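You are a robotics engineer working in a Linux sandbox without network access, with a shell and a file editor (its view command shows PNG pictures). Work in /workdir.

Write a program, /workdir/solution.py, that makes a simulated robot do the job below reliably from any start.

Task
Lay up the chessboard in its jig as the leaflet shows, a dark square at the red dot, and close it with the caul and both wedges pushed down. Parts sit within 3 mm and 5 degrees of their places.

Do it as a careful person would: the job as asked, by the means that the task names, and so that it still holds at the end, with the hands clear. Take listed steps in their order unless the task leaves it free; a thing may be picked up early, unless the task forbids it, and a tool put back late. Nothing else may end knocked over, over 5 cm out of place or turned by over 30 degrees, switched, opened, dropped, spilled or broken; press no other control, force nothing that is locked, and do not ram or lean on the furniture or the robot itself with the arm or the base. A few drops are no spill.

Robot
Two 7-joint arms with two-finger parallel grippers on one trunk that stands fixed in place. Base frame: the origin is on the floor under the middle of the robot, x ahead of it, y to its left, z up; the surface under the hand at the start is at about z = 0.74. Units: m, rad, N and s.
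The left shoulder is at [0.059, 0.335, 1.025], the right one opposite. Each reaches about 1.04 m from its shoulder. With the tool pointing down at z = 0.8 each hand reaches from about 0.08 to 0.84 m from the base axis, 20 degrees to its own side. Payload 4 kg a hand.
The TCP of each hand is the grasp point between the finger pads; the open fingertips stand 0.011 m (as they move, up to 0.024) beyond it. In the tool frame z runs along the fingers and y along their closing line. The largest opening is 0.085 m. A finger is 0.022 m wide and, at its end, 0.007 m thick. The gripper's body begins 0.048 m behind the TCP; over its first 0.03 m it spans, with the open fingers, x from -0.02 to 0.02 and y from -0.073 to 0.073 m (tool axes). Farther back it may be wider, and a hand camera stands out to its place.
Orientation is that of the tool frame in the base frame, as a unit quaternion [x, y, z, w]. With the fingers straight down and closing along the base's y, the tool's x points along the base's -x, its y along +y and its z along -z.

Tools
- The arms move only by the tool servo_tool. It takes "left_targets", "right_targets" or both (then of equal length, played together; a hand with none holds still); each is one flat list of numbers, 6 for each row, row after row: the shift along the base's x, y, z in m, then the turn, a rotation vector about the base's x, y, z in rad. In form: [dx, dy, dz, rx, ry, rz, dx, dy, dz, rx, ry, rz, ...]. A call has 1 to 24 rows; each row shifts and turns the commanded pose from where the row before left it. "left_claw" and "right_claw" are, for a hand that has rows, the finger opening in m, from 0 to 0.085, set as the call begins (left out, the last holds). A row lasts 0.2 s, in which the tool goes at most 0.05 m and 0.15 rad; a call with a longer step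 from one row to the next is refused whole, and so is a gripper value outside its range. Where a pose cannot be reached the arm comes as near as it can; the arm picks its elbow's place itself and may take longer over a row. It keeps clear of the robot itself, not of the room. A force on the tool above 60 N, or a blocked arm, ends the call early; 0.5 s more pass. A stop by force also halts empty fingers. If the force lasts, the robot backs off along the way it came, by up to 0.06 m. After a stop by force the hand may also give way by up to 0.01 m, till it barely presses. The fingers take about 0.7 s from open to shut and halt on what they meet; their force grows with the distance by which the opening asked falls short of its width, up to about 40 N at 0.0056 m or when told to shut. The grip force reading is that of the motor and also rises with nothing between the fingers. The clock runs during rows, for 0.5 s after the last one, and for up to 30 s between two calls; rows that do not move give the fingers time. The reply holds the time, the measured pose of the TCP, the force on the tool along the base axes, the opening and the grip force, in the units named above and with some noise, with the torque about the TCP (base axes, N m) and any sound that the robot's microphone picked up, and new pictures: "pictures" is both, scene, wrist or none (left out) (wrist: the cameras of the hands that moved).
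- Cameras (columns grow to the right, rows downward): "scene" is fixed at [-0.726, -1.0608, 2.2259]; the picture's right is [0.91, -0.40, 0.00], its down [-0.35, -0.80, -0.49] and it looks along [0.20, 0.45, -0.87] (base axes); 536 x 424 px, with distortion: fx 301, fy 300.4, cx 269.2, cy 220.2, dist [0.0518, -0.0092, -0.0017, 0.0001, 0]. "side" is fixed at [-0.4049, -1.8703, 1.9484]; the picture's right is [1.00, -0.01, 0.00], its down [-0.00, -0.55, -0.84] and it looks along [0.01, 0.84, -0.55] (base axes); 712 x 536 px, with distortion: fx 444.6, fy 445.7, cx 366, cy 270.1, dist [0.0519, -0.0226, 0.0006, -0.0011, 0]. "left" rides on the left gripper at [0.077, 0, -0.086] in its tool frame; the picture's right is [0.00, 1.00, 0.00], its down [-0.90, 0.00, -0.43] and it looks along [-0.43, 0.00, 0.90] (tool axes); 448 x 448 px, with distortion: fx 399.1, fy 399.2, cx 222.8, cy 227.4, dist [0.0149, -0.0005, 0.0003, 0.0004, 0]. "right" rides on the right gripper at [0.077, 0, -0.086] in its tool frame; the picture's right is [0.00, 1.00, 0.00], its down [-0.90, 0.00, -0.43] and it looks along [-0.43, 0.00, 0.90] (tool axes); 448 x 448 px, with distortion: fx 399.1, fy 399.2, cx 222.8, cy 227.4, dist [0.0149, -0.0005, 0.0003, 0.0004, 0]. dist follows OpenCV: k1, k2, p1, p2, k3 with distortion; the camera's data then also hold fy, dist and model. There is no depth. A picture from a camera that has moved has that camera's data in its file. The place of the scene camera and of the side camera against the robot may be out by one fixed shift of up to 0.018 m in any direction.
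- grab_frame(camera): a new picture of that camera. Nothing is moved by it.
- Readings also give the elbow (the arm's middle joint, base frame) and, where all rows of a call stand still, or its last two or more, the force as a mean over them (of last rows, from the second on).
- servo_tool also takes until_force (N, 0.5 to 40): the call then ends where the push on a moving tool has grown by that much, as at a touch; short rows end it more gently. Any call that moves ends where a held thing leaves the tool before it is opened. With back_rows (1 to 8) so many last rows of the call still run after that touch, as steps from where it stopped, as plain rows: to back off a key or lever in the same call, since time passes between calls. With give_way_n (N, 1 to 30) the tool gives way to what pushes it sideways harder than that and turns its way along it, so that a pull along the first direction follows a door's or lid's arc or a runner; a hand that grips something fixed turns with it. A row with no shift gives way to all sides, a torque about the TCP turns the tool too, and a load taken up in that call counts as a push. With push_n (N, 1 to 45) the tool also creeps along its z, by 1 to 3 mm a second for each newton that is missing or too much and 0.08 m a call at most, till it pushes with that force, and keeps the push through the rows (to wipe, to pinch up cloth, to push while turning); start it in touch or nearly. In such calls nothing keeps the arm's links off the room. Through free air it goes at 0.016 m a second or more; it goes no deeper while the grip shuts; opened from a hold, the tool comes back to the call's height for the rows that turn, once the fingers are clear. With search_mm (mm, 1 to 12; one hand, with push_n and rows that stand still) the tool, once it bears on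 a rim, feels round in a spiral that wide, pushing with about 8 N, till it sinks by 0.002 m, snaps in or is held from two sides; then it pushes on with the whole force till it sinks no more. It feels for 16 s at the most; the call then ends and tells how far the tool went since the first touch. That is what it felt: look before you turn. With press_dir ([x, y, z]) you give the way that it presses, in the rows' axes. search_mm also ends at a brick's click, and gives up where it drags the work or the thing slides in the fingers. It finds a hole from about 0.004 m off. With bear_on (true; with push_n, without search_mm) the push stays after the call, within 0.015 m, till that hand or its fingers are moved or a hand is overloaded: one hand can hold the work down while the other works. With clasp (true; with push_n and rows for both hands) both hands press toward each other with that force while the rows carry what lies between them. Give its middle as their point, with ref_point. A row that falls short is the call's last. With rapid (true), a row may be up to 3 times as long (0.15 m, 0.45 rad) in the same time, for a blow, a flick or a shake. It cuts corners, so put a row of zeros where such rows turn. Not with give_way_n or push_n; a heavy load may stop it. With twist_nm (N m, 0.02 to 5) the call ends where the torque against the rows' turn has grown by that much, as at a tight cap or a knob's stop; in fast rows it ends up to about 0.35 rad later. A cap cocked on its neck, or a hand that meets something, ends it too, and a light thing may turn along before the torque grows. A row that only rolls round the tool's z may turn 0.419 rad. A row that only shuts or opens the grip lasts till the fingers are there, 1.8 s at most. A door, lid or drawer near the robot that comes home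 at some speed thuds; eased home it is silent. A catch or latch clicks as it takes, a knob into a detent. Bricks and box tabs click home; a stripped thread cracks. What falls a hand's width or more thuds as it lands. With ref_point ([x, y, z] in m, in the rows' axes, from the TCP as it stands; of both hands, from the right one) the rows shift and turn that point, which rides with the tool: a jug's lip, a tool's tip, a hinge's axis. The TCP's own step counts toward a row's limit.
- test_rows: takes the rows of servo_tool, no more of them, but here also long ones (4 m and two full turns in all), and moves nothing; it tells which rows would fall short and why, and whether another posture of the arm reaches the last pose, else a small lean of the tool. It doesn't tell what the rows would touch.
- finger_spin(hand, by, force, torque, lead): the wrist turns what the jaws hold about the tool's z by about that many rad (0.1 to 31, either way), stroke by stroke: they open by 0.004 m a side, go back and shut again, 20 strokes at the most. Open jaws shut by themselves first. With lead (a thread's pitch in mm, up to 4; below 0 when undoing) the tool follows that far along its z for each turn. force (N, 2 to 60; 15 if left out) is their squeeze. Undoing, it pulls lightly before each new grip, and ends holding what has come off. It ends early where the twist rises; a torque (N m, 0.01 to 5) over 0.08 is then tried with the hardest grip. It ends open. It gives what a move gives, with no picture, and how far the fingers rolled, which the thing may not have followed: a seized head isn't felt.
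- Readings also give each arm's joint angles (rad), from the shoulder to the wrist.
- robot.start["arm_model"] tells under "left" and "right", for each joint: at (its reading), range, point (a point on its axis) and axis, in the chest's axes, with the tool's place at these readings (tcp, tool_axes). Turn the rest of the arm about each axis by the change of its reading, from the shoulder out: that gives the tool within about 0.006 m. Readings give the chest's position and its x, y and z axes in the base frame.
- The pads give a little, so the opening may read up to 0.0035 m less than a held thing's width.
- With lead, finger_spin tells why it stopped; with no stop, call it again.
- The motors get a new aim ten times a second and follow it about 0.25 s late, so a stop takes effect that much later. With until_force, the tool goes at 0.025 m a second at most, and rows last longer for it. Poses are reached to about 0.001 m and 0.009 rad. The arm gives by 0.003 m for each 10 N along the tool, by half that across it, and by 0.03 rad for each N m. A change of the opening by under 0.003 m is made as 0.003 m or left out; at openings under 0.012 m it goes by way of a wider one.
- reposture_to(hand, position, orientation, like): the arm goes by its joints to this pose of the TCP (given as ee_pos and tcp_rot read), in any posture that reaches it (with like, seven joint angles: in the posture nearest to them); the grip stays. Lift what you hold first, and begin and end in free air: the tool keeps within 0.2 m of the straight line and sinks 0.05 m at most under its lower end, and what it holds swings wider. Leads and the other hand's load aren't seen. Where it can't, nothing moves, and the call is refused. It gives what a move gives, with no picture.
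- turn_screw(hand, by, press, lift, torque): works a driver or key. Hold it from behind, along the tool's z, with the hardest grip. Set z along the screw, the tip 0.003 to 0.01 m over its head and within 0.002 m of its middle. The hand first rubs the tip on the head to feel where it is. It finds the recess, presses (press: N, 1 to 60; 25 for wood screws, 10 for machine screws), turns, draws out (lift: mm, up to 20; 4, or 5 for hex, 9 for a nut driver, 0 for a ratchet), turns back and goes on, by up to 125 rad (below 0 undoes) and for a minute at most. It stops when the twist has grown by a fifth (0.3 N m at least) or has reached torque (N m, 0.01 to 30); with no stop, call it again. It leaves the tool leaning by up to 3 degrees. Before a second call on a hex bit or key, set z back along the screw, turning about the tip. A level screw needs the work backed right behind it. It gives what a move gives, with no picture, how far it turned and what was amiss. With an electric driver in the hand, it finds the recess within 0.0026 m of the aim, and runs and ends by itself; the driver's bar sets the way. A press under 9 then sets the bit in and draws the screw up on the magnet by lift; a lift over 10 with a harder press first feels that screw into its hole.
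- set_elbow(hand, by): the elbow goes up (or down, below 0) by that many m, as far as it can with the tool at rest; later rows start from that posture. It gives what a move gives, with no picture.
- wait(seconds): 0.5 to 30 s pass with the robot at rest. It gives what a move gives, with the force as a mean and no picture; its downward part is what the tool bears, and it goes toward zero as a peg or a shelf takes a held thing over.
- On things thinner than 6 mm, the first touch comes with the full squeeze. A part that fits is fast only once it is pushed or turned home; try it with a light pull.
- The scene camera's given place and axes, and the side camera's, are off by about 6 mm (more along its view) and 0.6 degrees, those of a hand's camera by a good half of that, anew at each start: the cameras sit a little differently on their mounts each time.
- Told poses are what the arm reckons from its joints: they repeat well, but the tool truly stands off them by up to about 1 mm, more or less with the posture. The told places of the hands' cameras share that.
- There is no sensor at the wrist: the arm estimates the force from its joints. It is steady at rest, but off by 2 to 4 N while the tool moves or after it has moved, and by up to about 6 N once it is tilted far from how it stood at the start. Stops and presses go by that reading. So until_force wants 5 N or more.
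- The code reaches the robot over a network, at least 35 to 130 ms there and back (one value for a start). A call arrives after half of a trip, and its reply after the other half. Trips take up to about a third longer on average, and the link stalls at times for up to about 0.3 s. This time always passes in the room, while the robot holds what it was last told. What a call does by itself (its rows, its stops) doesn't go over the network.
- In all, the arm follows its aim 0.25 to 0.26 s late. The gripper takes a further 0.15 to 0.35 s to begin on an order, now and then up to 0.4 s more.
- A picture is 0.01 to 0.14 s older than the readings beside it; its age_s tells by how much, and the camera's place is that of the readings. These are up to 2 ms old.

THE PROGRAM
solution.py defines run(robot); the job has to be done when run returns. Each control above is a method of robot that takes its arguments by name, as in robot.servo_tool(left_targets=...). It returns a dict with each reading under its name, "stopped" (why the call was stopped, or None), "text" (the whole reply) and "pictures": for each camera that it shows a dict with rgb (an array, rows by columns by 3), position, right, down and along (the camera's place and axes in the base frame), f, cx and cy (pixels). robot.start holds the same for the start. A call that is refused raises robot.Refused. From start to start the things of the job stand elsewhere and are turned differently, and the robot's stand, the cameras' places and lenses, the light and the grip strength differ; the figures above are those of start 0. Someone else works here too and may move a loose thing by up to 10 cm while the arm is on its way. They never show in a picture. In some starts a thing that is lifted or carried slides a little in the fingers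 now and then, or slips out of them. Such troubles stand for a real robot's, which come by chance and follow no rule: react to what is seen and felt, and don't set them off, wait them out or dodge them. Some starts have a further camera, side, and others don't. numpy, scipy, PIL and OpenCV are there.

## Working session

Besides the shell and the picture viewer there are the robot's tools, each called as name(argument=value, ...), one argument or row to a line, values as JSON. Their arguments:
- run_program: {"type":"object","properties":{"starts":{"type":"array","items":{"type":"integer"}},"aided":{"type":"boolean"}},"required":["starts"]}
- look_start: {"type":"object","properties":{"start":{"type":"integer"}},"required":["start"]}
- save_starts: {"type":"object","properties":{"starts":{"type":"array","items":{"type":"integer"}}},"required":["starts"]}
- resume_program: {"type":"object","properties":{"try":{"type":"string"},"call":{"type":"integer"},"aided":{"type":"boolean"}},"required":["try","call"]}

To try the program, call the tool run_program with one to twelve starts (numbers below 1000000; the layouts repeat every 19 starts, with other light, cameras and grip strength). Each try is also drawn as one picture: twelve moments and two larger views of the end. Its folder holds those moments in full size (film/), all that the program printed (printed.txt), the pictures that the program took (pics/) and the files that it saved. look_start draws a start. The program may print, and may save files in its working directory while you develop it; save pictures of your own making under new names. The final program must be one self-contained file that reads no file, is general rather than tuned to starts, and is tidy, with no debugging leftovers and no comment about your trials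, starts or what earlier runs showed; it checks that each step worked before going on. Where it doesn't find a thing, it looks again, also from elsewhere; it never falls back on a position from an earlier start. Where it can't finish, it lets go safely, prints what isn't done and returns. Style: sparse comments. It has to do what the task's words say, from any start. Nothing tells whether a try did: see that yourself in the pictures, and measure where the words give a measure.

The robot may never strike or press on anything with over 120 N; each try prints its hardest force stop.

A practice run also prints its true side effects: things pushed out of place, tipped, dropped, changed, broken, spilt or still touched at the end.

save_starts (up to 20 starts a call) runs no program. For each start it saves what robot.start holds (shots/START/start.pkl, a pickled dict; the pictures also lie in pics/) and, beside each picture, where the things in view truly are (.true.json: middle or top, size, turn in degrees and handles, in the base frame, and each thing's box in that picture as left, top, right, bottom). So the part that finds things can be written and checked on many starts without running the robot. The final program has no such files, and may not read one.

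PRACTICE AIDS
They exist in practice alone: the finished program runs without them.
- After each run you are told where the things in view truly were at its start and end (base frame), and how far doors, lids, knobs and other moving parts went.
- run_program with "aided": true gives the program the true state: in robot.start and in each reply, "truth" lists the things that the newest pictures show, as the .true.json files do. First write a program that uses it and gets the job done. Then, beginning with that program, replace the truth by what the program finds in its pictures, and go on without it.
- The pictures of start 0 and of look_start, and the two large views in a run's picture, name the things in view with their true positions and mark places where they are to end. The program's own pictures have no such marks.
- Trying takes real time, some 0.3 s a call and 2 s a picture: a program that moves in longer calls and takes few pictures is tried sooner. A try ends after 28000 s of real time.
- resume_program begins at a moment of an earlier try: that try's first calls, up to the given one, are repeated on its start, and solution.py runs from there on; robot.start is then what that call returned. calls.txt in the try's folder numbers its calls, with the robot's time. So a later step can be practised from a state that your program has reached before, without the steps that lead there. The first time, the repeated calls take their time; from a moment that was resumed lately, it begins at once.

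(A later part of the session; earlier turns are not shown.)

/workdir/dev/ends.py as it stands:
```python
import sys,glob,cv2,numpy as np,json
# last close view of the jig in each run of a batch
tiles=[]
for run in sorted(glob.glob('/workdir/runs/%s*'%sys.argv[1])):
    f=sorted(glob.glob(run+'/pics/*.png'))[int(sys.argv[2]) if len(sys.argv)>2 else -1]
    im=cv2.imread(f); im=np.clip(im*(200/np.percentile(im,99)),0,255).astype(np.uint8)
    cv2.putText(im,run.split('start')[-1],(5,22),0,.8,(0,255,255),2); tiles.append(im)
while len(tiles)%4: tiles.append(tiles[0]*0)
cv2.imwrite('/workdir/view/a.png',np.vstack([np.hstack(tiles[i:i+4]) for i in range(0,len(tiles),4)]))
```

run_program(
  starts=[750804,334602,591524,672717,227515,278536,930698,253487,583834,747670,938724,395903],
)

```text
start 750804: the program ran to its end; ended at 863 s after 377 calls; force stops 0; side effects: none; picture: runs/038_start750804/film.png
truly, at the start (base frame, m): checkered strip middle [0.503, 0.142, 0.749], turned -80.0 degrees; checkered strip middle [0.535, 0.218, 0.749], turned -85.0 degrees; checkered strip middle [0.606, 0.27, 0.749], turned 90.0 degrees; checkered strip middle [0.594, 0.348, 0.749], turned 77.0 degrees; checkered strip middle [0.539, -0.201, 0.749], turned 87.0 degrees; checkered strip middle [0.69, -0.255, 0.749], turned 95.0 degrees; checkered strip middle [0.601, -0.316, 0.749], turned -95.0 degrees; checkered strip middle [0.682, -0.387, 0.749], turned -102.0 degrees; red caul middle [0.648, 0.428, 0.755], turned -89.0 degrees; cherry wedge middle [0.461, -0.381, 0.761], turned 56.0 degrees; cherry wedge middle [0.581, -0.467, 0.761], turned -117.0 degrees; pointed oak bar middle [0.545, 0.549, 0.749], turned 1.0 degrees; leaflet middle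 [0.874, 0.053, 0.873], turned -78.0 degrees
truly, at the end (base frame, m): checkered strip middle [0.604, -0.068, 0.761], turned -90.0 degrees; checkered strip middle [0.605, 0.004, 0.761], turned 90.0 degrees; checkered strip middle [0.605, -0.02, 0.761], turned -90.0 degrees; checkered strip middle [0.605, 0.028, 0.761], turned -90.0 degrees; checkered strip middle [0.605, -0.092, 0.761], turned 90.0 degrees; checkered strip middle [0.606, 0.076, 0.761], turned -90.0 degrees; checkered strip middle [0.604, 0.052, 0.761], turned 90.0 degrees; checkered strip middle [0.605, -0.044, 0.761], turned 90.0 degrees; red caul middle [0.605, -0.112, 0.767], turned 90.0 degrees; cherry wedge middle [0.657, -0.131, 0.773], turned -90.0 degrees; cherry wedge middle [0.553, -0.131, 0.773], turned -90.0 degrees; pointed oak bar middle [0.545, 0.549, 0.749], turned 1.0 degrees; pointed oak bar middle [0.545, 0.596, 0.749], turned 5.0 degrees; pointed oak bar middle [0.545, 0.643, 0.749], turned -2.0 degrees; pointed oak bar middle [0.66, 0.549, 0.749], turned 3.0 degrees; pointed oak bar middle [0.66, 0.596, 0.749], turned -5.0 degrees
Setback with 10 of 11 parts laid: the wedge is not where it was left.

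start 334602: the program ran to its end; ended at 762 s after 342 calls; force stops 0; side effects: none; picture: runs/038_start334602/film.png
truly, at the start (base frame, m): checkered strip middle [0.546, 0.064, 0.749], turned -89.0 degrees; checkered strip middle [0.571, 0.112, 0.749], turned -89.0 degrees; checkered strip middle [0.579, 0.158, 0.749], turned 90.0 degrees; checkered strip middle [0.559, 0.233, 0.749], turned -88.0 degrees; checkered strip middle [0.521, -0.336, 0.749], turned -88.0 degrees; checkered strip middle [0.753, -0.407, 0.749], turned -93.0 degrees; checkered strip middle [0.484, -0.623, 0.749], turned -78.0 degrees; checkered strip middle [0.585, -0.473, 0.749], turned -93.0 degrees; red caul middle [0.526, 0.294, 0.755], turned 81.0 degrees; cherry wedge middle [0.542, -0.416, 0.761], turned -67.0 degrees; cherry wedge middle [0.578, -0.528, 0.761], turned 29.0 degrees
truly, at the end (base frame, m): checkered strip middle [0.605, -0.072, 0.761], turned -90.0 degrees; checkered strip middle [0.605, -0.144, 0.761], turned 90.0 degrees; checkered strip middle [0.605, -0.192, 0.761], turned 90.0 degrees; checkered strip middle [0.605, -0.048, 0.761], turned 90.0 degrees; checkered strip middle [0.604, -0.024, 0.761], turned -90.0 degrees; checkered strip middle [0.605, -0.12, 0.761], turned -90.0 degrees; checkered strip middle [0.606, -0.096, 0.761], turned 90.0 degrees; checkered strip middle [0.605, -0.168, 0.761], turned -90.0 degrees; red caul middle [0.604, -0.212, 0.767], turned -90.0 degrees; cherry wedge middle [0.553, -0.231, 0.773], turned -90.0 degrees; cherry wedge middle [0.657, -0.231, 0.773], turned -91.0 degrees; pointed oak bar middle [0.545, 0.449, 0.749], turned 1.0 degrees; pointed oak bar middle [0.545, 0.496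, 0.749], turned 5.0 degrees; pointed oak bar middle [0.545, 0.543, 0.749], turned -2.0 degrees; pointed oak bar middle [0.545, 0.59, 0.749], turned 5.0 degrees; pointed oak bar middle [0.66, 0.449, 0.749], turned 3.0 degrees

start 591524: the program ran to its end; ended at 732 s after 323 calls; force stops 0; side effects: none; picture: runs/038_start591524/film.png
truly, at the start (base frame, m): checkered strip middle [0.493, 0.156, 0.749], turned -89.0 degrees; checkered strip middle [0.546, 0.208, 0.749], turned -91.0 degrees; checkered strip middle [0.664, 0.258, 0.749], turned 94.0 degrees; checkered strip middle [0.57, 0.329, 0.749], turned -88.0 degrees; checkered strip middle [0.545, -0.228, 0.749], turned 92.0 degrees; checkered strip middle [0.595, -0.275, 0.749], turned 90.0 degrees; checkered strip middle [0.646, -0.337, 0.749], turned -93.0 degrees; checkered strip middle [0.619, -0.406, 0.749], turned 84.0 degrees; red caul middle [0.613, 0.375, 0.755], turned 91.0 degrees; cherry wedge middle [0.482, -0.468, 0.761], turned -143.0 degrees; cherry wedge middle [0.749, -0.486, 0.761], turned -74.0 degrees
truly, at the end (base frame, m): checkered strip middle [0.604, -0.044, 0.761], turned 90.0 degrees; checkered strip middle [0.605, -0.068, 0.761], turned -90.0 degrees; checkered strip middle [0.604, -0.092, 0.761], turned 90.0 degrees; checkered strip middle [0.605, -0.02, 0.761], turned -90.0 degrees; checkered strip middle [0.605, 0.052, 0.761], turned 90.0 degrees; checkered strip middle [0.605, 0.028, 0.761], turned -90.0 degrees; checkered strip middle [0.605, 0.004, 0.761], turned 90.0 degrees; checkered strip middle [0.605, 0.076, 0.761], turned -90.0 degrees; red caul middle [0.604, -0.112, 0.767], turned 90.0 degrees; cherry wedge middle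 [0.656, -0.13, 0.773], turned -90.0 degrees; cherry wedge middle [0.552, -0.131, 0.773], turned -90.0 degrees; pointed oak bar middle [0.545, 0.549, 0.749], turned 1.0 degrees; pointed oak bar middle [0.545, 0.596, 0.749], turned 5.0 degrees; pointed oak bar middle [0.545, 0.643, 0.749], turned -2.0 degrees; pointed oak bar middle [0.66, 0.549, 0.749], turned 3.0 degrees; pointed oak bar middle [0.66, 0.596, 0.749], turned -5.0 degrees

start 672717: the program ran to its end; ended at 736 s after 330 calls; force stops 0; side effects: none; picture: runs/038_start672717/film.png
truly, at the start (base frame, m): checkered strip middle [0.644, 0.151, 0.749], turned -96.0 degrees; checkered strip middle [0.632, 0.211, 0.749], turned -84.0 degrees; checkered strip middle [0.623, 0.269, 0.749], turned 85.0 degrees; checkered strip middle [0.538, 0.347, 0.749], turned -93.0 degrees; checkered strip middle [0.572, -0.222, 0.749], turned 94.0 degrees; checkered strip middle [0.445, 0.015, 0.749], turned 179.0 degrees; checkered strip middle [0.608, -0.321, 0.749], turned -101.0 degrees; checkered strip middle [0.63, -0.435, 0.749], turned -78.0 degrees; red caul middle [0.572, 0.423, 0.755], turned -111.0 degrees; cherry wedge middle [0.487, -0.428, 0.761], turned -101.0 degrees; cherry wedge middle [0.753, -0.542, 0.761], turned -24.0 degrees
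truly, at the end (base frame, m): checkered strip middle [0.605, 0.052, 0.761], turned 90.0 degrees; checkered strip middle [0.604, 0.028, 0.761], turned -90.0 degrees; checkered strip middle [0.605, 0.004, 0.761], turned 90.0 degrees; checkered strip middle [0.605, -0.092, 0.761], turned 90.0 degrees; checkered strip middle [0.605, -0.044, 0.761], turned 90.0 degrees; checkered strip middle [0.604, 0.076, 0.761], turned -90.0 degrees; checkered strip middle [0.605, -0.068, 0.761], turned -90.0 degrees; checkered strip middle [0.605, -0.02, 0.761], turned -90.0 degrees; red caul middle [0.604, -0.112, 0.767], turned -90.0 degrees; cherry wedge middle [0.656, -0.131, 0.773], turned -90.0 degrees; cherry wedge middle [0.553, -0.131, 0.773], turned -90.0 degrees; pointed oak bar middle [0.545, 0.549, 0.749], turned 1.0 degrees; pointed oak bar middle [0.545, 0.596, 0.749], turned 5.0 degrees; pointed oak bar middle [0.545, 0.643, 0.749], turned -2.0 degrees; pointed oak bar middle [0.66, 0.549, 0.749], turned 3.0 degrees; pointed oak bar middle [0.66, 0.596, 0.749], turned -5.0 degrees

start 227515: the program ran to its end; ended at 891 s after 392 calls; force stops 0; side effects: none; picture: runs/038_start227515/film.png
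truly, at the start (base frame, m): checkered strip middle [0.632, 0.095, 0.749], turned -86.0 degrees; checkered strip middle [0.631, 0.152, 0.749], turned 96.0 degrees; checkered strip middle [0.608, 0.221, 0.749], turned 80.0 degrees; checkered strip middle [0.647, 0.315, 0.749], turned -88.0 degrees; checkered strip middle [0.7, -0.28, 0.749], turned 91.0 degrees; checkered strip middle [0.617, -0.332, 0.749], turned 94.0 degrees; checkered strip middle [0.45, -0.436, 0.749], turned 63.0 degrees; checkered strip middle [0.874, -0.459, 0.749], turned 21.0 degrees; red caul middle [0.72, 0.39, 0.755], turned 82.0 degrees; cherry wedge middle [0.545, -0.598, 0.761], turned 1.0 degrees; cherry wedge middle [0.663, -0.54, 0.761], turned 79.0 degrees; pointed oak bar middle [0.595, 0.499, 0.749], turned 1.0 degrees
truly, at the end (base frame, m): checkered strip middle [0.654, -0.07, 0.761], turned -90.0 degrees; checkered strip middle [0.654, -0.094, 0.761], turned 90.0 degrees; checkered strip middle [0.655, -0.022, 0.761], turned -90.0 degrees; checkered strip middle [0.655, -0.118, 0.761], turned -90.0 degrees; checkered strip middle [0.655, 0.002, 0.761], turned 90.0 degrees; checkered strip middle [0.656, 0.026, 0.761], turned -90.0 degrees; checkered strip middle [0.655, -0.046, 0.761], turned 90.0 degrees; checkered strip middle [0.655, -0.142, 0.761], turned 90.0 degrees; red caul middle [0.654, -0.162, 0.767], turned 90.0 degrees; cherry wedge middle [0.707, -0.181, 0.773], turned -90.0 degrees; cherry wedge middle [0.604, -0.181, 0.773], turned -90.0 degrees; pointed oak bar middle [0.595, 0.499, 0.749], turned 1.0 degrees; pointed oak bar middle [0.595, 0.546, 0.749], turned 5.0 degrees; pointed oak bar middle [0.595, 0.593, 0.749], turned -2.0 degrees; pointed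 oak bar middle [0.595, 0.64, 0.749], turned 5.0 degrees; pointed oak bar middle [0.71, 0.499, 0.749], turned 3.0 degrees
Setback with 4 of 11 parts laid: the strip has moved.
Setback with 5 of 11 parts laid: stopped in row 5 (left hand): the held thing left the tool; the commanded pose is now the measured one.
Setback with 7 of 11 parts laid: the strip is not where it was left.
Setback with 9 of 11 parts laid: stopped in row 24 (right hand): the held thing left the tool; the commanded pose is now the measured one.

start 278536: the program ran to its end; ended at 756 s after 333 calls; force stops 0; side effects: none; picture: runs/038_start278536/film.png
truly, at the start (base frame, m): checkered strip middle [0.648, 0.242, 0.749], turned -103.0 degrees; checkered strip middle [0.662, 0.305, 0.749], turned 91.0 degrees; checkered strip middle [0.497, 0.2, 0.749], turned 11.0 degrees; checkered strip middle [0.606, 0.489, 0.749], turned 82.0 degrees; checkered strip middle [0.696, -0.256, 0.749], turned -91.0 degrees; checkered strip middle [0.481, -0.179, 0.749], turned -153.0 degrees; checkered strip middle [0.708, -0.421, 0.749], turned 5.0 degrees; checkered strip middle [0.495, -0.48, 0.749], turned -30.0 degrees; red caul middle [0.719, 0.398, 0.755], turned 106.0 degrees; cherry wedge middle [0.533, -0.315, 0.761], turned 135.0 degrees; cherry wedge middle [0.618, -0.351, 0.761], turned 61.0 degrees
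truly, at the end (base frame, m): checkered strip middle [0.654, 0.102, 0.761], turned 90.0 degrees; checkered strip middle [0.656, 0.078, 0.761], turned -90.0 degrees; checkered strip middle [0.654, 0.126, 0.761], turned -90.0 degrees; checkered strip middle [0.655, 0.03, 0.761], turned -90.0 degrees; checkered strip middle [0.655, 0.054, 0.761], turned 90.0 degrees; checkered strip middle [0.655, -0.018, 0.761], turned -90.0 degrees; checkered strip middle [0.655, -0.042, 0.761], turned 90.0 degrees; checkered strip middle [0.656, 0.006, 0.761], turned 90.0 degrees; red caul middle [0.654, -0.062, 0.767], turned -90.0 degrees; cherry wedge middle [0.706, -0.081, 0.773], turned -90.0 degrees; cherry wedge middle [0.603, -0.081, 0.773], turned -90.0 degrees; pointed oak bar middle [0.595, 0.599, 0.749], turned 1.0 degrees; pointed oak bar middle [0.595, 0.646, 0.749], turned 5.0 degrees; pointed oak bar middle [0.595, 0.693, 0.749], turned -2.0 degrees; pointed oak bar middle [0.71, 0.599, 0.749], turned 3.0 degrees

start 930698: the program ran to its end; ended at 785 s after 349 calls; force stops 0; side effects: none; picture: runs/038_start930698/film.png
truly, at the start (base frame, m): checkered strip middle [0.618, 0.167, 0.749], turned -92.0 degrees; checkered strip middle [0.635, 0.214, 0.749], turned -90.0 degrees; checkered strip middle [0.652, 0.265, 0.749], turned 90.0 degrees; checkered strip middle [0.665, 0.351, 0.749], turned -62.0 degrees; checkered strip middle [0.603, -0.228, 0.749], turned 88.0 degrees; checkered strip middle [0.403, -0.08, 0.749], turned -11.0 degrees; checkered strip middle [0.457, -0.484, 0.749], turned 95.0 degrees; checkered strip middle [0.515, -0.42, 0.749], turned 90.0 degrees; red caul middle [0.46, 0.412, 0.755], turned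 109.0 degrees; cherry wedge middle [0.432, -0.217, 0.761], turned 165.0 degrees; cherry wedge middle [0.678, -0.316, 0.761], turned -52.0 degrees; leaflet middle [0.877, -0.068, 0.873], turned -85.0 degrees
truly, at the end (base frame, m): checkered strip middle [0.605, -0.02, 0.761], turned -90.0 degrees; checkered strip middle [0.605, 0.004, 0.761], turned 90.0 degrees; checkered strip middle [0.605, 0.028, 0.761], turned -90.0 degrees; checkered strip middle [0.605, -0.092, 0.761], turned 90.0 degrees; checkered strip middle [0.605, 0.052, 0.761], turned 90.0 degrees; checkered strip middle [0.604, -0.068, 0.761], turned -90.0 degrees; checkered strip middle [0.605, -0.044, 0.761], turned 90.0 degrees; checkered strip middle [0.605, 0.076, 0.761], turned -90.0 degrees; red caul middle [0.604, -0.112, 0.767], turned 90.0 degrees; cherry wedge middle [0.553, -0.131, 0.773], turned -90.0 degrees; cherry wedge middle [0.658, -0.131, 0.773], turned -90.0 degrees; pointed oak bar middle [0.545, 0.549, 0.749], turned 1.0 degrees; pointed oak bar middle [0.545, 0.596, 0.749], turned 5.0 degrees; pointed oak bar middle [0.545, 0.643, 0.749], turned -2.0 degrees; pointed oak bar middle [0.66, 0.549, 0.749], turned 3.0 degrees; pointed oak bar middle [0.66, 0.596, 0.749], turned -5.0 degrees
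Setback with 10 of 11 parts laid: stopped in row 24 (right hand): the held thing left the tool; the commanded pose is now the measured one.

start 253487: the program ran to its end; ended at 770 s after 331 calls; force stops 0; side effects: none; picture: runs/038_start253487/film.png
truly, at the start (base frame, m): checkered strip middle [0.566, 0.156, 0.749], turned 80.0 degrees; checkered strip middle [0.602, 0.213, 0.749], turned -90.0 degrees; checkered strip middle [0.677, 0.258, 0.749], turned 92.0 degrees; checkered strip middle [0.598, 0.339, 0.749], turned -96.0 degrees; checkered strip middle [0.643, -0.205, 0.749], turned -74.0 degrees; checkered strip middle [0.709, -0.275, 0.749], turned -91.0 degrees; checkered strip middle [0.474, -0.325, 0.749], turned -116.0 degrees; checkered strip middle [0.676, -0.524, 0.749], turned -83.0 degrees; red caul middle [0.697, 0.454, 0.755], turned 53.0 degrees; cherry wedge middle [0.463, -0.414, 0.761], turned -94.0 degrees; cherry wedge middle [0.668, -0.376, 0.761], turned -147.0 degrees
truly, at the end (base frame, m): checkered strip middle [0.605, 0.076, 0.761], turned -90.0 degrees; checkered strip middle [0.605, -0.092, 0.761], turned 90.0 degrees; checkered strip middle [0.605, -0.068, 0.761], turned -90.0 degrees; checkered strip middle [0.605, 0.052, 0.761], turned 90.0 degrees; checkered strip middle [0.605, 0.004, 0.761], turned 90.0 degrees; checkered strip middle [0.605, -0.02, 0.761], turned -90.0 degrees; checkered strip middle [0.605, -0.044, 0.761], turned 90.0 degrees; checkered strip middle [0.606, 0.028, 0.761], turned -90.0 degrees; red caul middle [0.604, -0.112, 0.767], turned 90.0 degrees; cherry wedge middle [0.657, -0.131, 0.773], turned -90.0 degrees; cherry wedge middle [0.553, -0.131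, 0.773], turned -90.0 degrees; pointed oak bar middle [0.545, 0.549, 0.749], turned 1.0 degrees; pointed oak bar middle [0.545, 0.596, 0.749], turned 5.0 degrees; pointed oak bar middle [0.545, 0.643, 0.749], turned -2.0 degrees; pointed oak bar middle [0.66, 0.549, 0.749], turned 3.0 degrees; pointed oak bar middle [0.66, 0.596, 0.749], turned -5.0 degrees

start 583834: the program ran to its end; ended at 837 s after 380 calls; force stops 0; side effects: none; picture: runs/038_start583834/film.png
truly, at the start (base frame, m): checkered strip middle [0.618, 0.167, 0.749], turned -92.0 degrees; checkered strip middle [0.635, 0.214, 0.749], turned -90.0 degrees; checkered strip middle [0.652, 0.265, 0.749], turned 90.0 degrees; checkered strip middle [0.665, 0.351, 0.749], turned -62.0 degrees; checkered strip middle [0.603, -0.228, 0.749], turned 88.0 degrees; checkered strip middle [0.403, -0.08, 0.749], turned -11.0 degrees; checkered strip middle [0.457, -0.484, 0.749], turned 95.0 degrees; checkered strip middle [0.515, -0.42, 0.749], turned 90.0 degrees; red caul middle [0.46, 0.412, 0.755], turned 109.0 degrees; cherry wedge middle [0.432, -0.217, 0.761], turned 165.0 degrees; cherry wedge middle [0.678, -0.316, 0.761], turned -52.0 degrees
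truly, at the end (base frame, m): checkered strip middle [0.605, -0.02, 0.761], turned -90.0 degrees; checkered strip middle [0.605, 0.004, 0.761], turned 90.0 degrees; checkered strip middle [0.604, 0.028, 0.761], turned -90.0 degrees; checkered strip middle [0.605, -0.092, 0.761], turned 90.0 degrees; checkered strip middle [0.605, 0.052, 0.761], turned 90.0 degrees; checkered strip middle [0.605, -0.068, 0.761], turned 90.0 degrees; checkered strip middle [0.605, -0.044, 0.761], turned 90.0 degrees; checkered strip middle [0.605, 0.076, 0.761], turned -90.0 degrees; red caul middle [0.604, -0.112, 0.767], turned 90.0 degrees; cherry wedge middle [0.552, -0.132, 0.773], turned -90.0 degrees; cherry wedge middle [0.658, -0.131, 0.773], turned -90.0 degrees; pointed oak bar middle [0.545, 0.549, 0.749], turned 1.0 degrees; pointed oak bar middle [0.545, 0.596, 0.749], turned 5.0 degrees; pointed oak bar middle [0.545, 0.643, 0.749], turned -2.0 degrees; pointed oak bar middle [0.66, 0.549, 0.749], turned 3.0 degrees; pointed oak bar middle [0.66, 0.596, 0.749], turned -5.0 degrees
Setback with 6 of 11 parts laid: stopped in row 5 (right hand): the held thing left the tool; the commanded pose is now the measured one.
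Setback with 6 of 11 parts laid: stopped in row 5 (right hand): the held thing left the tool; the commanded pose is now the measured one.
Setback with 6 of 11 parts laid: stopped in row 7 (right hand): the held thing left the tool; the commanded pose is now the measured one.
Setback with 6 of 11 parts laid: stopped in row 2 (right hand): the held thing left the tool; the commanded pose is now the measured one.

start 747670: the program ran to its end; ended at 931 s after 398 calls; force stops 0; side effects: none; picture: runs/038_start747670/film.png
truly, at the start (base frame, m): checkered strip middle [0.572, 0.094, 0.749], turned 78.0 degrees; checkered strip middle [0.786, 0.148, 0.749], turned -84.0 degrees; checkered strip middle [0.588, 0.257, 0.749], turned 69.0 degrees; checkered strip middle [0.718, 0.405, 0.749], turned 96.0 degrees; checkered strip middle [0.651, -0.29, 0.749], turned 92.0 degrees; checkered strip middle [0.435, -0.179, 0.749], turned -173.0 degrees; checkered strip middle [0.619, -0.376, 0.749], turned -95.0 degrees; checkered strip middle [0.54, -0.447, 0.749], turned -95.0 degrees; red caul middle [0.426, 0.217, 0.755], turned 168.0 degrees; cherry wedge middle [0.521, -0.534, 0.761], turned -60.0 degrees; cherry wedge middle [0.844, -0.467, 0.761], turned -69.0 degrees; pointed oak bar middle [0.545, 0.499, 0.749], turned 1.0 degrees; pointed oak bar middle [0.66, 0.499, 0.749], turned 3.0 degrees; pointed oak bar middle [0.545, 0.546, 0.749], turned 5.0 degrees
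truly, at the end (base frame, m): checkered strip middle [0.605, -0.118, 0.761], turned -90.0 degrees; checkered strip middle [0.604, -0.142, 0.761], turned 90.0 degrees; checkered strip middle [0.605, -0.094, 0.761], turned 90.0 degrees; checkered strip middle [0.604, -0.07, 0.761], turned -90.0 degrees; checkered strip middle [0.605, 0.002, 0.761], turned 90.0 degrees; checkered strip middle [0.604, -0.046, 0.761], turned 90.0 degrees; checkered strip middle [0.606, -0.022, 0.761], turned -90.0 degrees; checkered strip middle [0.605, 0.026, 0.761], turned -90.0 degrees; red caul middle [0.604, -0.162, 0.767], turned 90.0 degrees; cherry wedge middle [0.657, -0.181, 0.773], turned -90.0 degrees; cherry wedge middle [0.552, -0.181, 0.773], turned -89.0 degrees; pointed oak bar middle [0.545, 0.499, 0.749], turned 1.0 degrees; pointed oak bar middle [0.545, 0.546, 0.749], turned 5.0 degrees; pointed oak bar middle [0.545, 0.593, 0.749], turned -2.0 degrees; pointed oak bar middle [0.545, 0.64, 0.749], turned 5.0 degrees; pointed oak bar middle [0.66, 0.546, 0.749], turned -5.0 degrees
Setback with 6 of 11 parts laid: the strip has moved.
Setback with 10 of 11 parts laid: the wedge is not where it was left.

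start 938724: the program ran to its end; ended at 785 s after 336 calls; force stops 0; side effects: none; picture: runs/038_start938724/film.png
truly, at the start (base frame, m): checkered strip middle [0.559, 0.103, 0.749], turned -81.0 degrees; checkered strip middle [0.616, 0.166, 0.749], turned -93.0 degrees; checkered strip middle [0.59, 0.217, 0.749], turned 89.0 degrees; checkered strip middle [0.651, 0.322, 0.749], turned -109.0 degrees; checkered strip middle [0.609, -0.274, 0.749], turned 86.0 degrees; checkered strip middle [0.582, -0.33, 0.749], turned 95.0 degrees; checkered strip middle [0.582, -0.393, 0.749], turned -93.0 degrees; checkered strip middle [0.601, -0.438, 0.749], turned -90.0 degrees; red caul middle [0.478, 0.399, 0.755], turned 85.0 degrees; cherry wedge middle [0.563, -0.536, 0.761], turned 164.0 degrees; cherry wedge middle [0.673, -0.485, 0.761], turned -152.0 degrees; pointed oak bar middle [0.545, 0.499, 0.749], turned 1.0 degrees; pointed oak bar middle [0.66, 0.499, 0.749], turned 3.0 degrees; leaflet middle [0.878, -0.026, 0.873], turned -85.0 degrees
truly, at the end (base frame, m): checkered strip middle [0.605, -0.046, 0.761], turned 90.0 degrees; checkered strip middle [0.604, -0.142, 0.761], turned 90.0 degrees; checkered strip middle [0.604, -0.022, 0.761], turned -90.0 degrees; checkered strip middle [0.605, -0.07, 0.761], turned -90.0 degrees; checkered strip middle [0.605, 0.002, 0.761], turned 90.0 degrees; checkered strip middle [0.605, 0.026, 0.761], turned -90.0 degrees; checkered strip middle [0.605, -0.118, 0.761], turned -90.0 degrees; checkered strip middle [0.605, -0.094, 0.761], turned 90.0 degrees; red caul middle [0.604, -0.162, 0.767], turned 90.0 degrees; cherry wedge middle [0.656, -0.18, 0.773], turned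 -90.0 degrees; cherry wedge middle [0.552, -0.181, 0.773], turned -90.0 degrees; pointed oak bar middle [0.545, 0.499, 0.749], turned 1.0 degrees; pointed oak bar middle [0.545, 0.546, 0.749], turned 5.0 degrees; pointed oak bar middle [0.545, 0.593, 0.749], turned -2.0 degrees; pointed oak bar middle [0.66, 0.499, 0.749], turned 3.0 degrees; pointed oak bar middle [0.545, 0.64, 0.749], turned 5.0 degrees
Setback with 4 of 11 parts laid: the strip has moved.

start 395903: the program ran to its end; ended at 833 s after 374 calls; force stops 0; side effects: none; picture: runs/038_start395903/film.png
truly, at the start (base frame, m): checkered strip middle [0.503, 0.142, 0.749], turned -80.0 degrees; checkered strip middle [0.535, 0.218, 0.749], turned -85.0 degrees; checkered strip middle [0.606, 0.27, 0.749], turned 90.0 degrees; checkered strip middle [0.594, 0.348, 0.749], turned 77.0 degrees; checkered strip middle [0.539, -0.201, 0.749], turned 87.0 degrees; checkered strip middle [0.69, -0.255, 0.749], turned 95.0 degrees; checkered strip middle [0.601, -0.316, 0.749], turned -95.0 degrees; checkered strip middle [0.682, -0.387, 0.749], turned -102.0 degrees; red caul middle [0.648, 0.428, 0.755], turned -89.0 degrees; cherry wedge middle [0.461, -0.381, 0.761], turned 56.0 degrees; cherry wedge middle [0.581, -0.467, 0.761], turned -117.0 degrees
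truly, at the end (base frame, m): checkered strip middle [0.605, -0.068, 0.761], turned -90.0 degrees; checkered strip middle [0.604, 0.004, 0.761], turned 90.0 degrees; checkered strip middle [0.605, -0.02, 0.761], turned -90.0 degrees; checkered strip middle [0.605, 0.028, 0.761], turned -90.0 degrees; checkered strip middle [0.605, -0.092, 0.761], turned 90.0 degrees; checkered strip middle [0.605, 0.076, 0.761], turned -90.0 degrees; checkered strip middle [0.604, 0.052, 0.761], turned 90.0 degrees; checkered strip middle [0.605, -0.044, 0.761], turned 90.0 degrees; red caul middle [0.604, -0.112, 0.767], turned 90.0 degrees; cherry wedge middle [0.657, -0.131, 0.773], turned -90.0 degrees; cherry wedge middle [0.553, -0.131, 0.773], turned -90.0 degrees; pointed oak bar middle [0.545, 0.549, 0.749], turned 1.0 degrees; pointed oak bar middle [0.545, 0.596, 0.749], turned 5.0 degrees; pointed oak bar middle [0.545, 0.643, 0.749], turned -2.0 degrees; pointed oak bar middle [0.66, 0.549, 0.749], turned 3.0 degrees; pointed oak bar middle [0.66, 0.596, 0.749], turned -5.0 degrees
Setback with 1 of 11 parts laid: stopped in row 5 (right hand): the held thing left the tool; the commanded pose is now the measured one.
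Setback with 5 of 11 parts laid: stopped in row 7 (right hand): the held thing left the tool; the commanded pose is now the measured one.
Setback with 10 of 11 parts laid: stopped in row 15 (right hand): the held thing left the tool; the commanded pose is now the measured one.
```

```bash
cd /workdir; python dev/ends.py 038 -2; grep -l "wedge is not where it was left" runs/*/printed.txt; for r in 750804 747670; do ls runs/038_start$r/pics/*.png | tail -28 | xargs -n1 basename | tr '\n' ' '; echo; done
```

```text
runs/038_start747670/printed.txt
runs/038_start750804/printed.txt
270_right.png 283_right.png 289_right.png 291_left.png 294_left.png 302_left.png 315_left.png 318_right.png 320_right.png 328_right.png 338_right.png 346_right.png 348_right.png 350_right.png 355_right.png 366_right.png 374_right.png 379_right.png 380_right.png 382_right.png 383_right.png 386_right.png 388_right.png 394_right.png 407_right.png 414_right.png 415_right.png 417_right.png 
340_right.png 342_right.png 350_right.png 359_right.png 367_right.png 368_right.png 371_right.png 372_right.png 373_right.png 376_right.png 382_right.png 386_right.png 391_right.png 392_right.png 393_right.png 395_right.png 398_right.png 399_right.png 401_right.png 407_right.png 411_right.png 412_right.png 414_right.png 421_right.png 433_right.png 440_right.png 441_right.png 442_right.png 
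```

View /workdir/view/a.png

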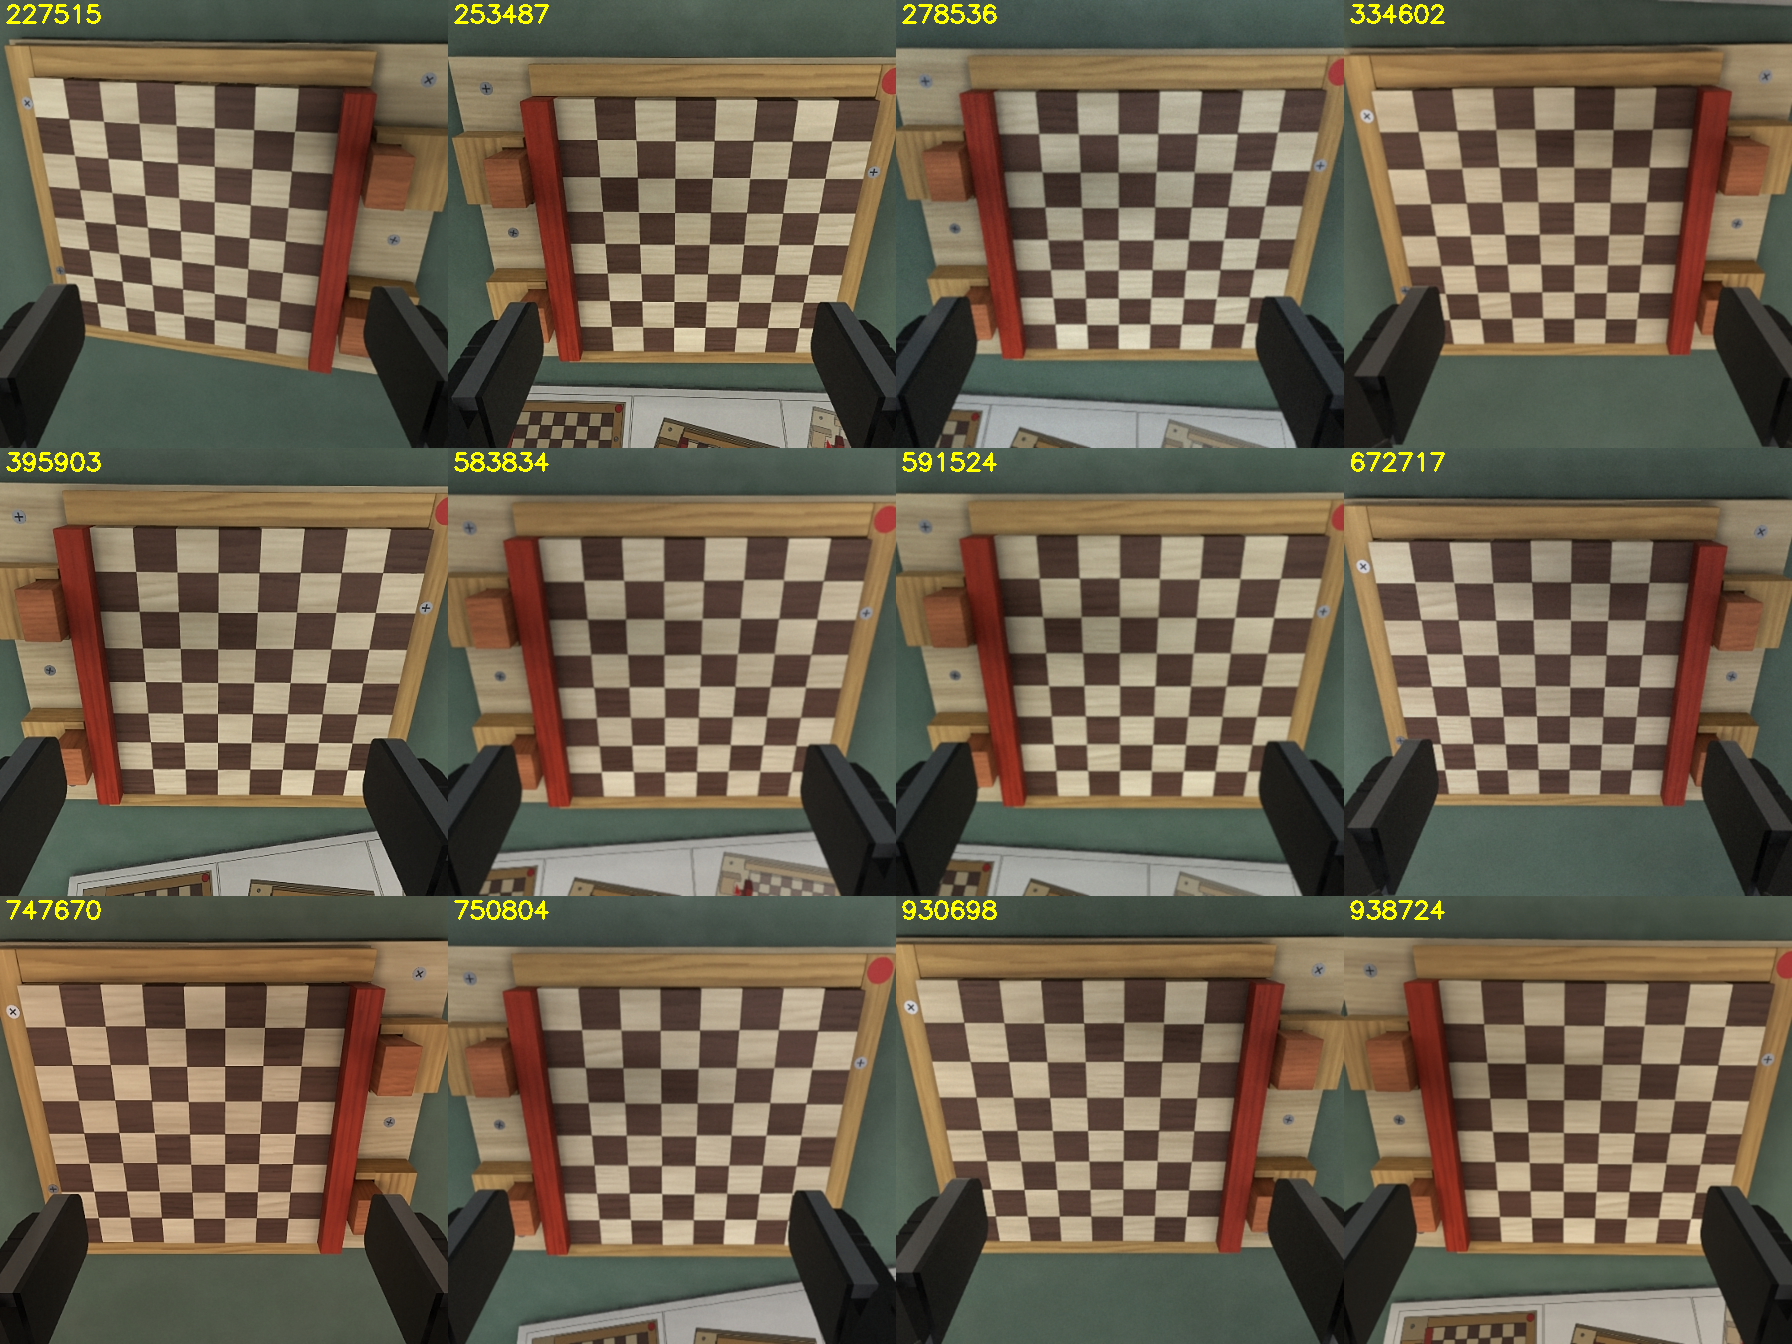

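```bash
cd /workdir; python - <<'EOF'
import cv2,numpy as np
def sheet(run,names):
    t=[]
    for n in names:
        im=cv2.imread(f'/workdir/runs/{run}/pics/{n}_right.png'); im=np.clip(im*(200/np.percentile(im,99)),0,255).astype(np.uint8); cv2.putText(im,str(n),(5,22),0,.8,(0,255,255),2); t.append(cv2.resize(im,(320,320)))
    return np.vstack([np.hstack(t[i:i+6]) for i in range(0,len(t),6)])
cv2.imwrite('/workdir/view/a.png',np.vstack([sheet('038_start750804',[346,348,350,355,366,374,379,380,382,383,386,388]),sheet('038_start747670',[368,371,372,373,376,382,386,391,392,393,395,398,399,401,407,411,412,414])]))
EOF
```

```text
(no output)
```

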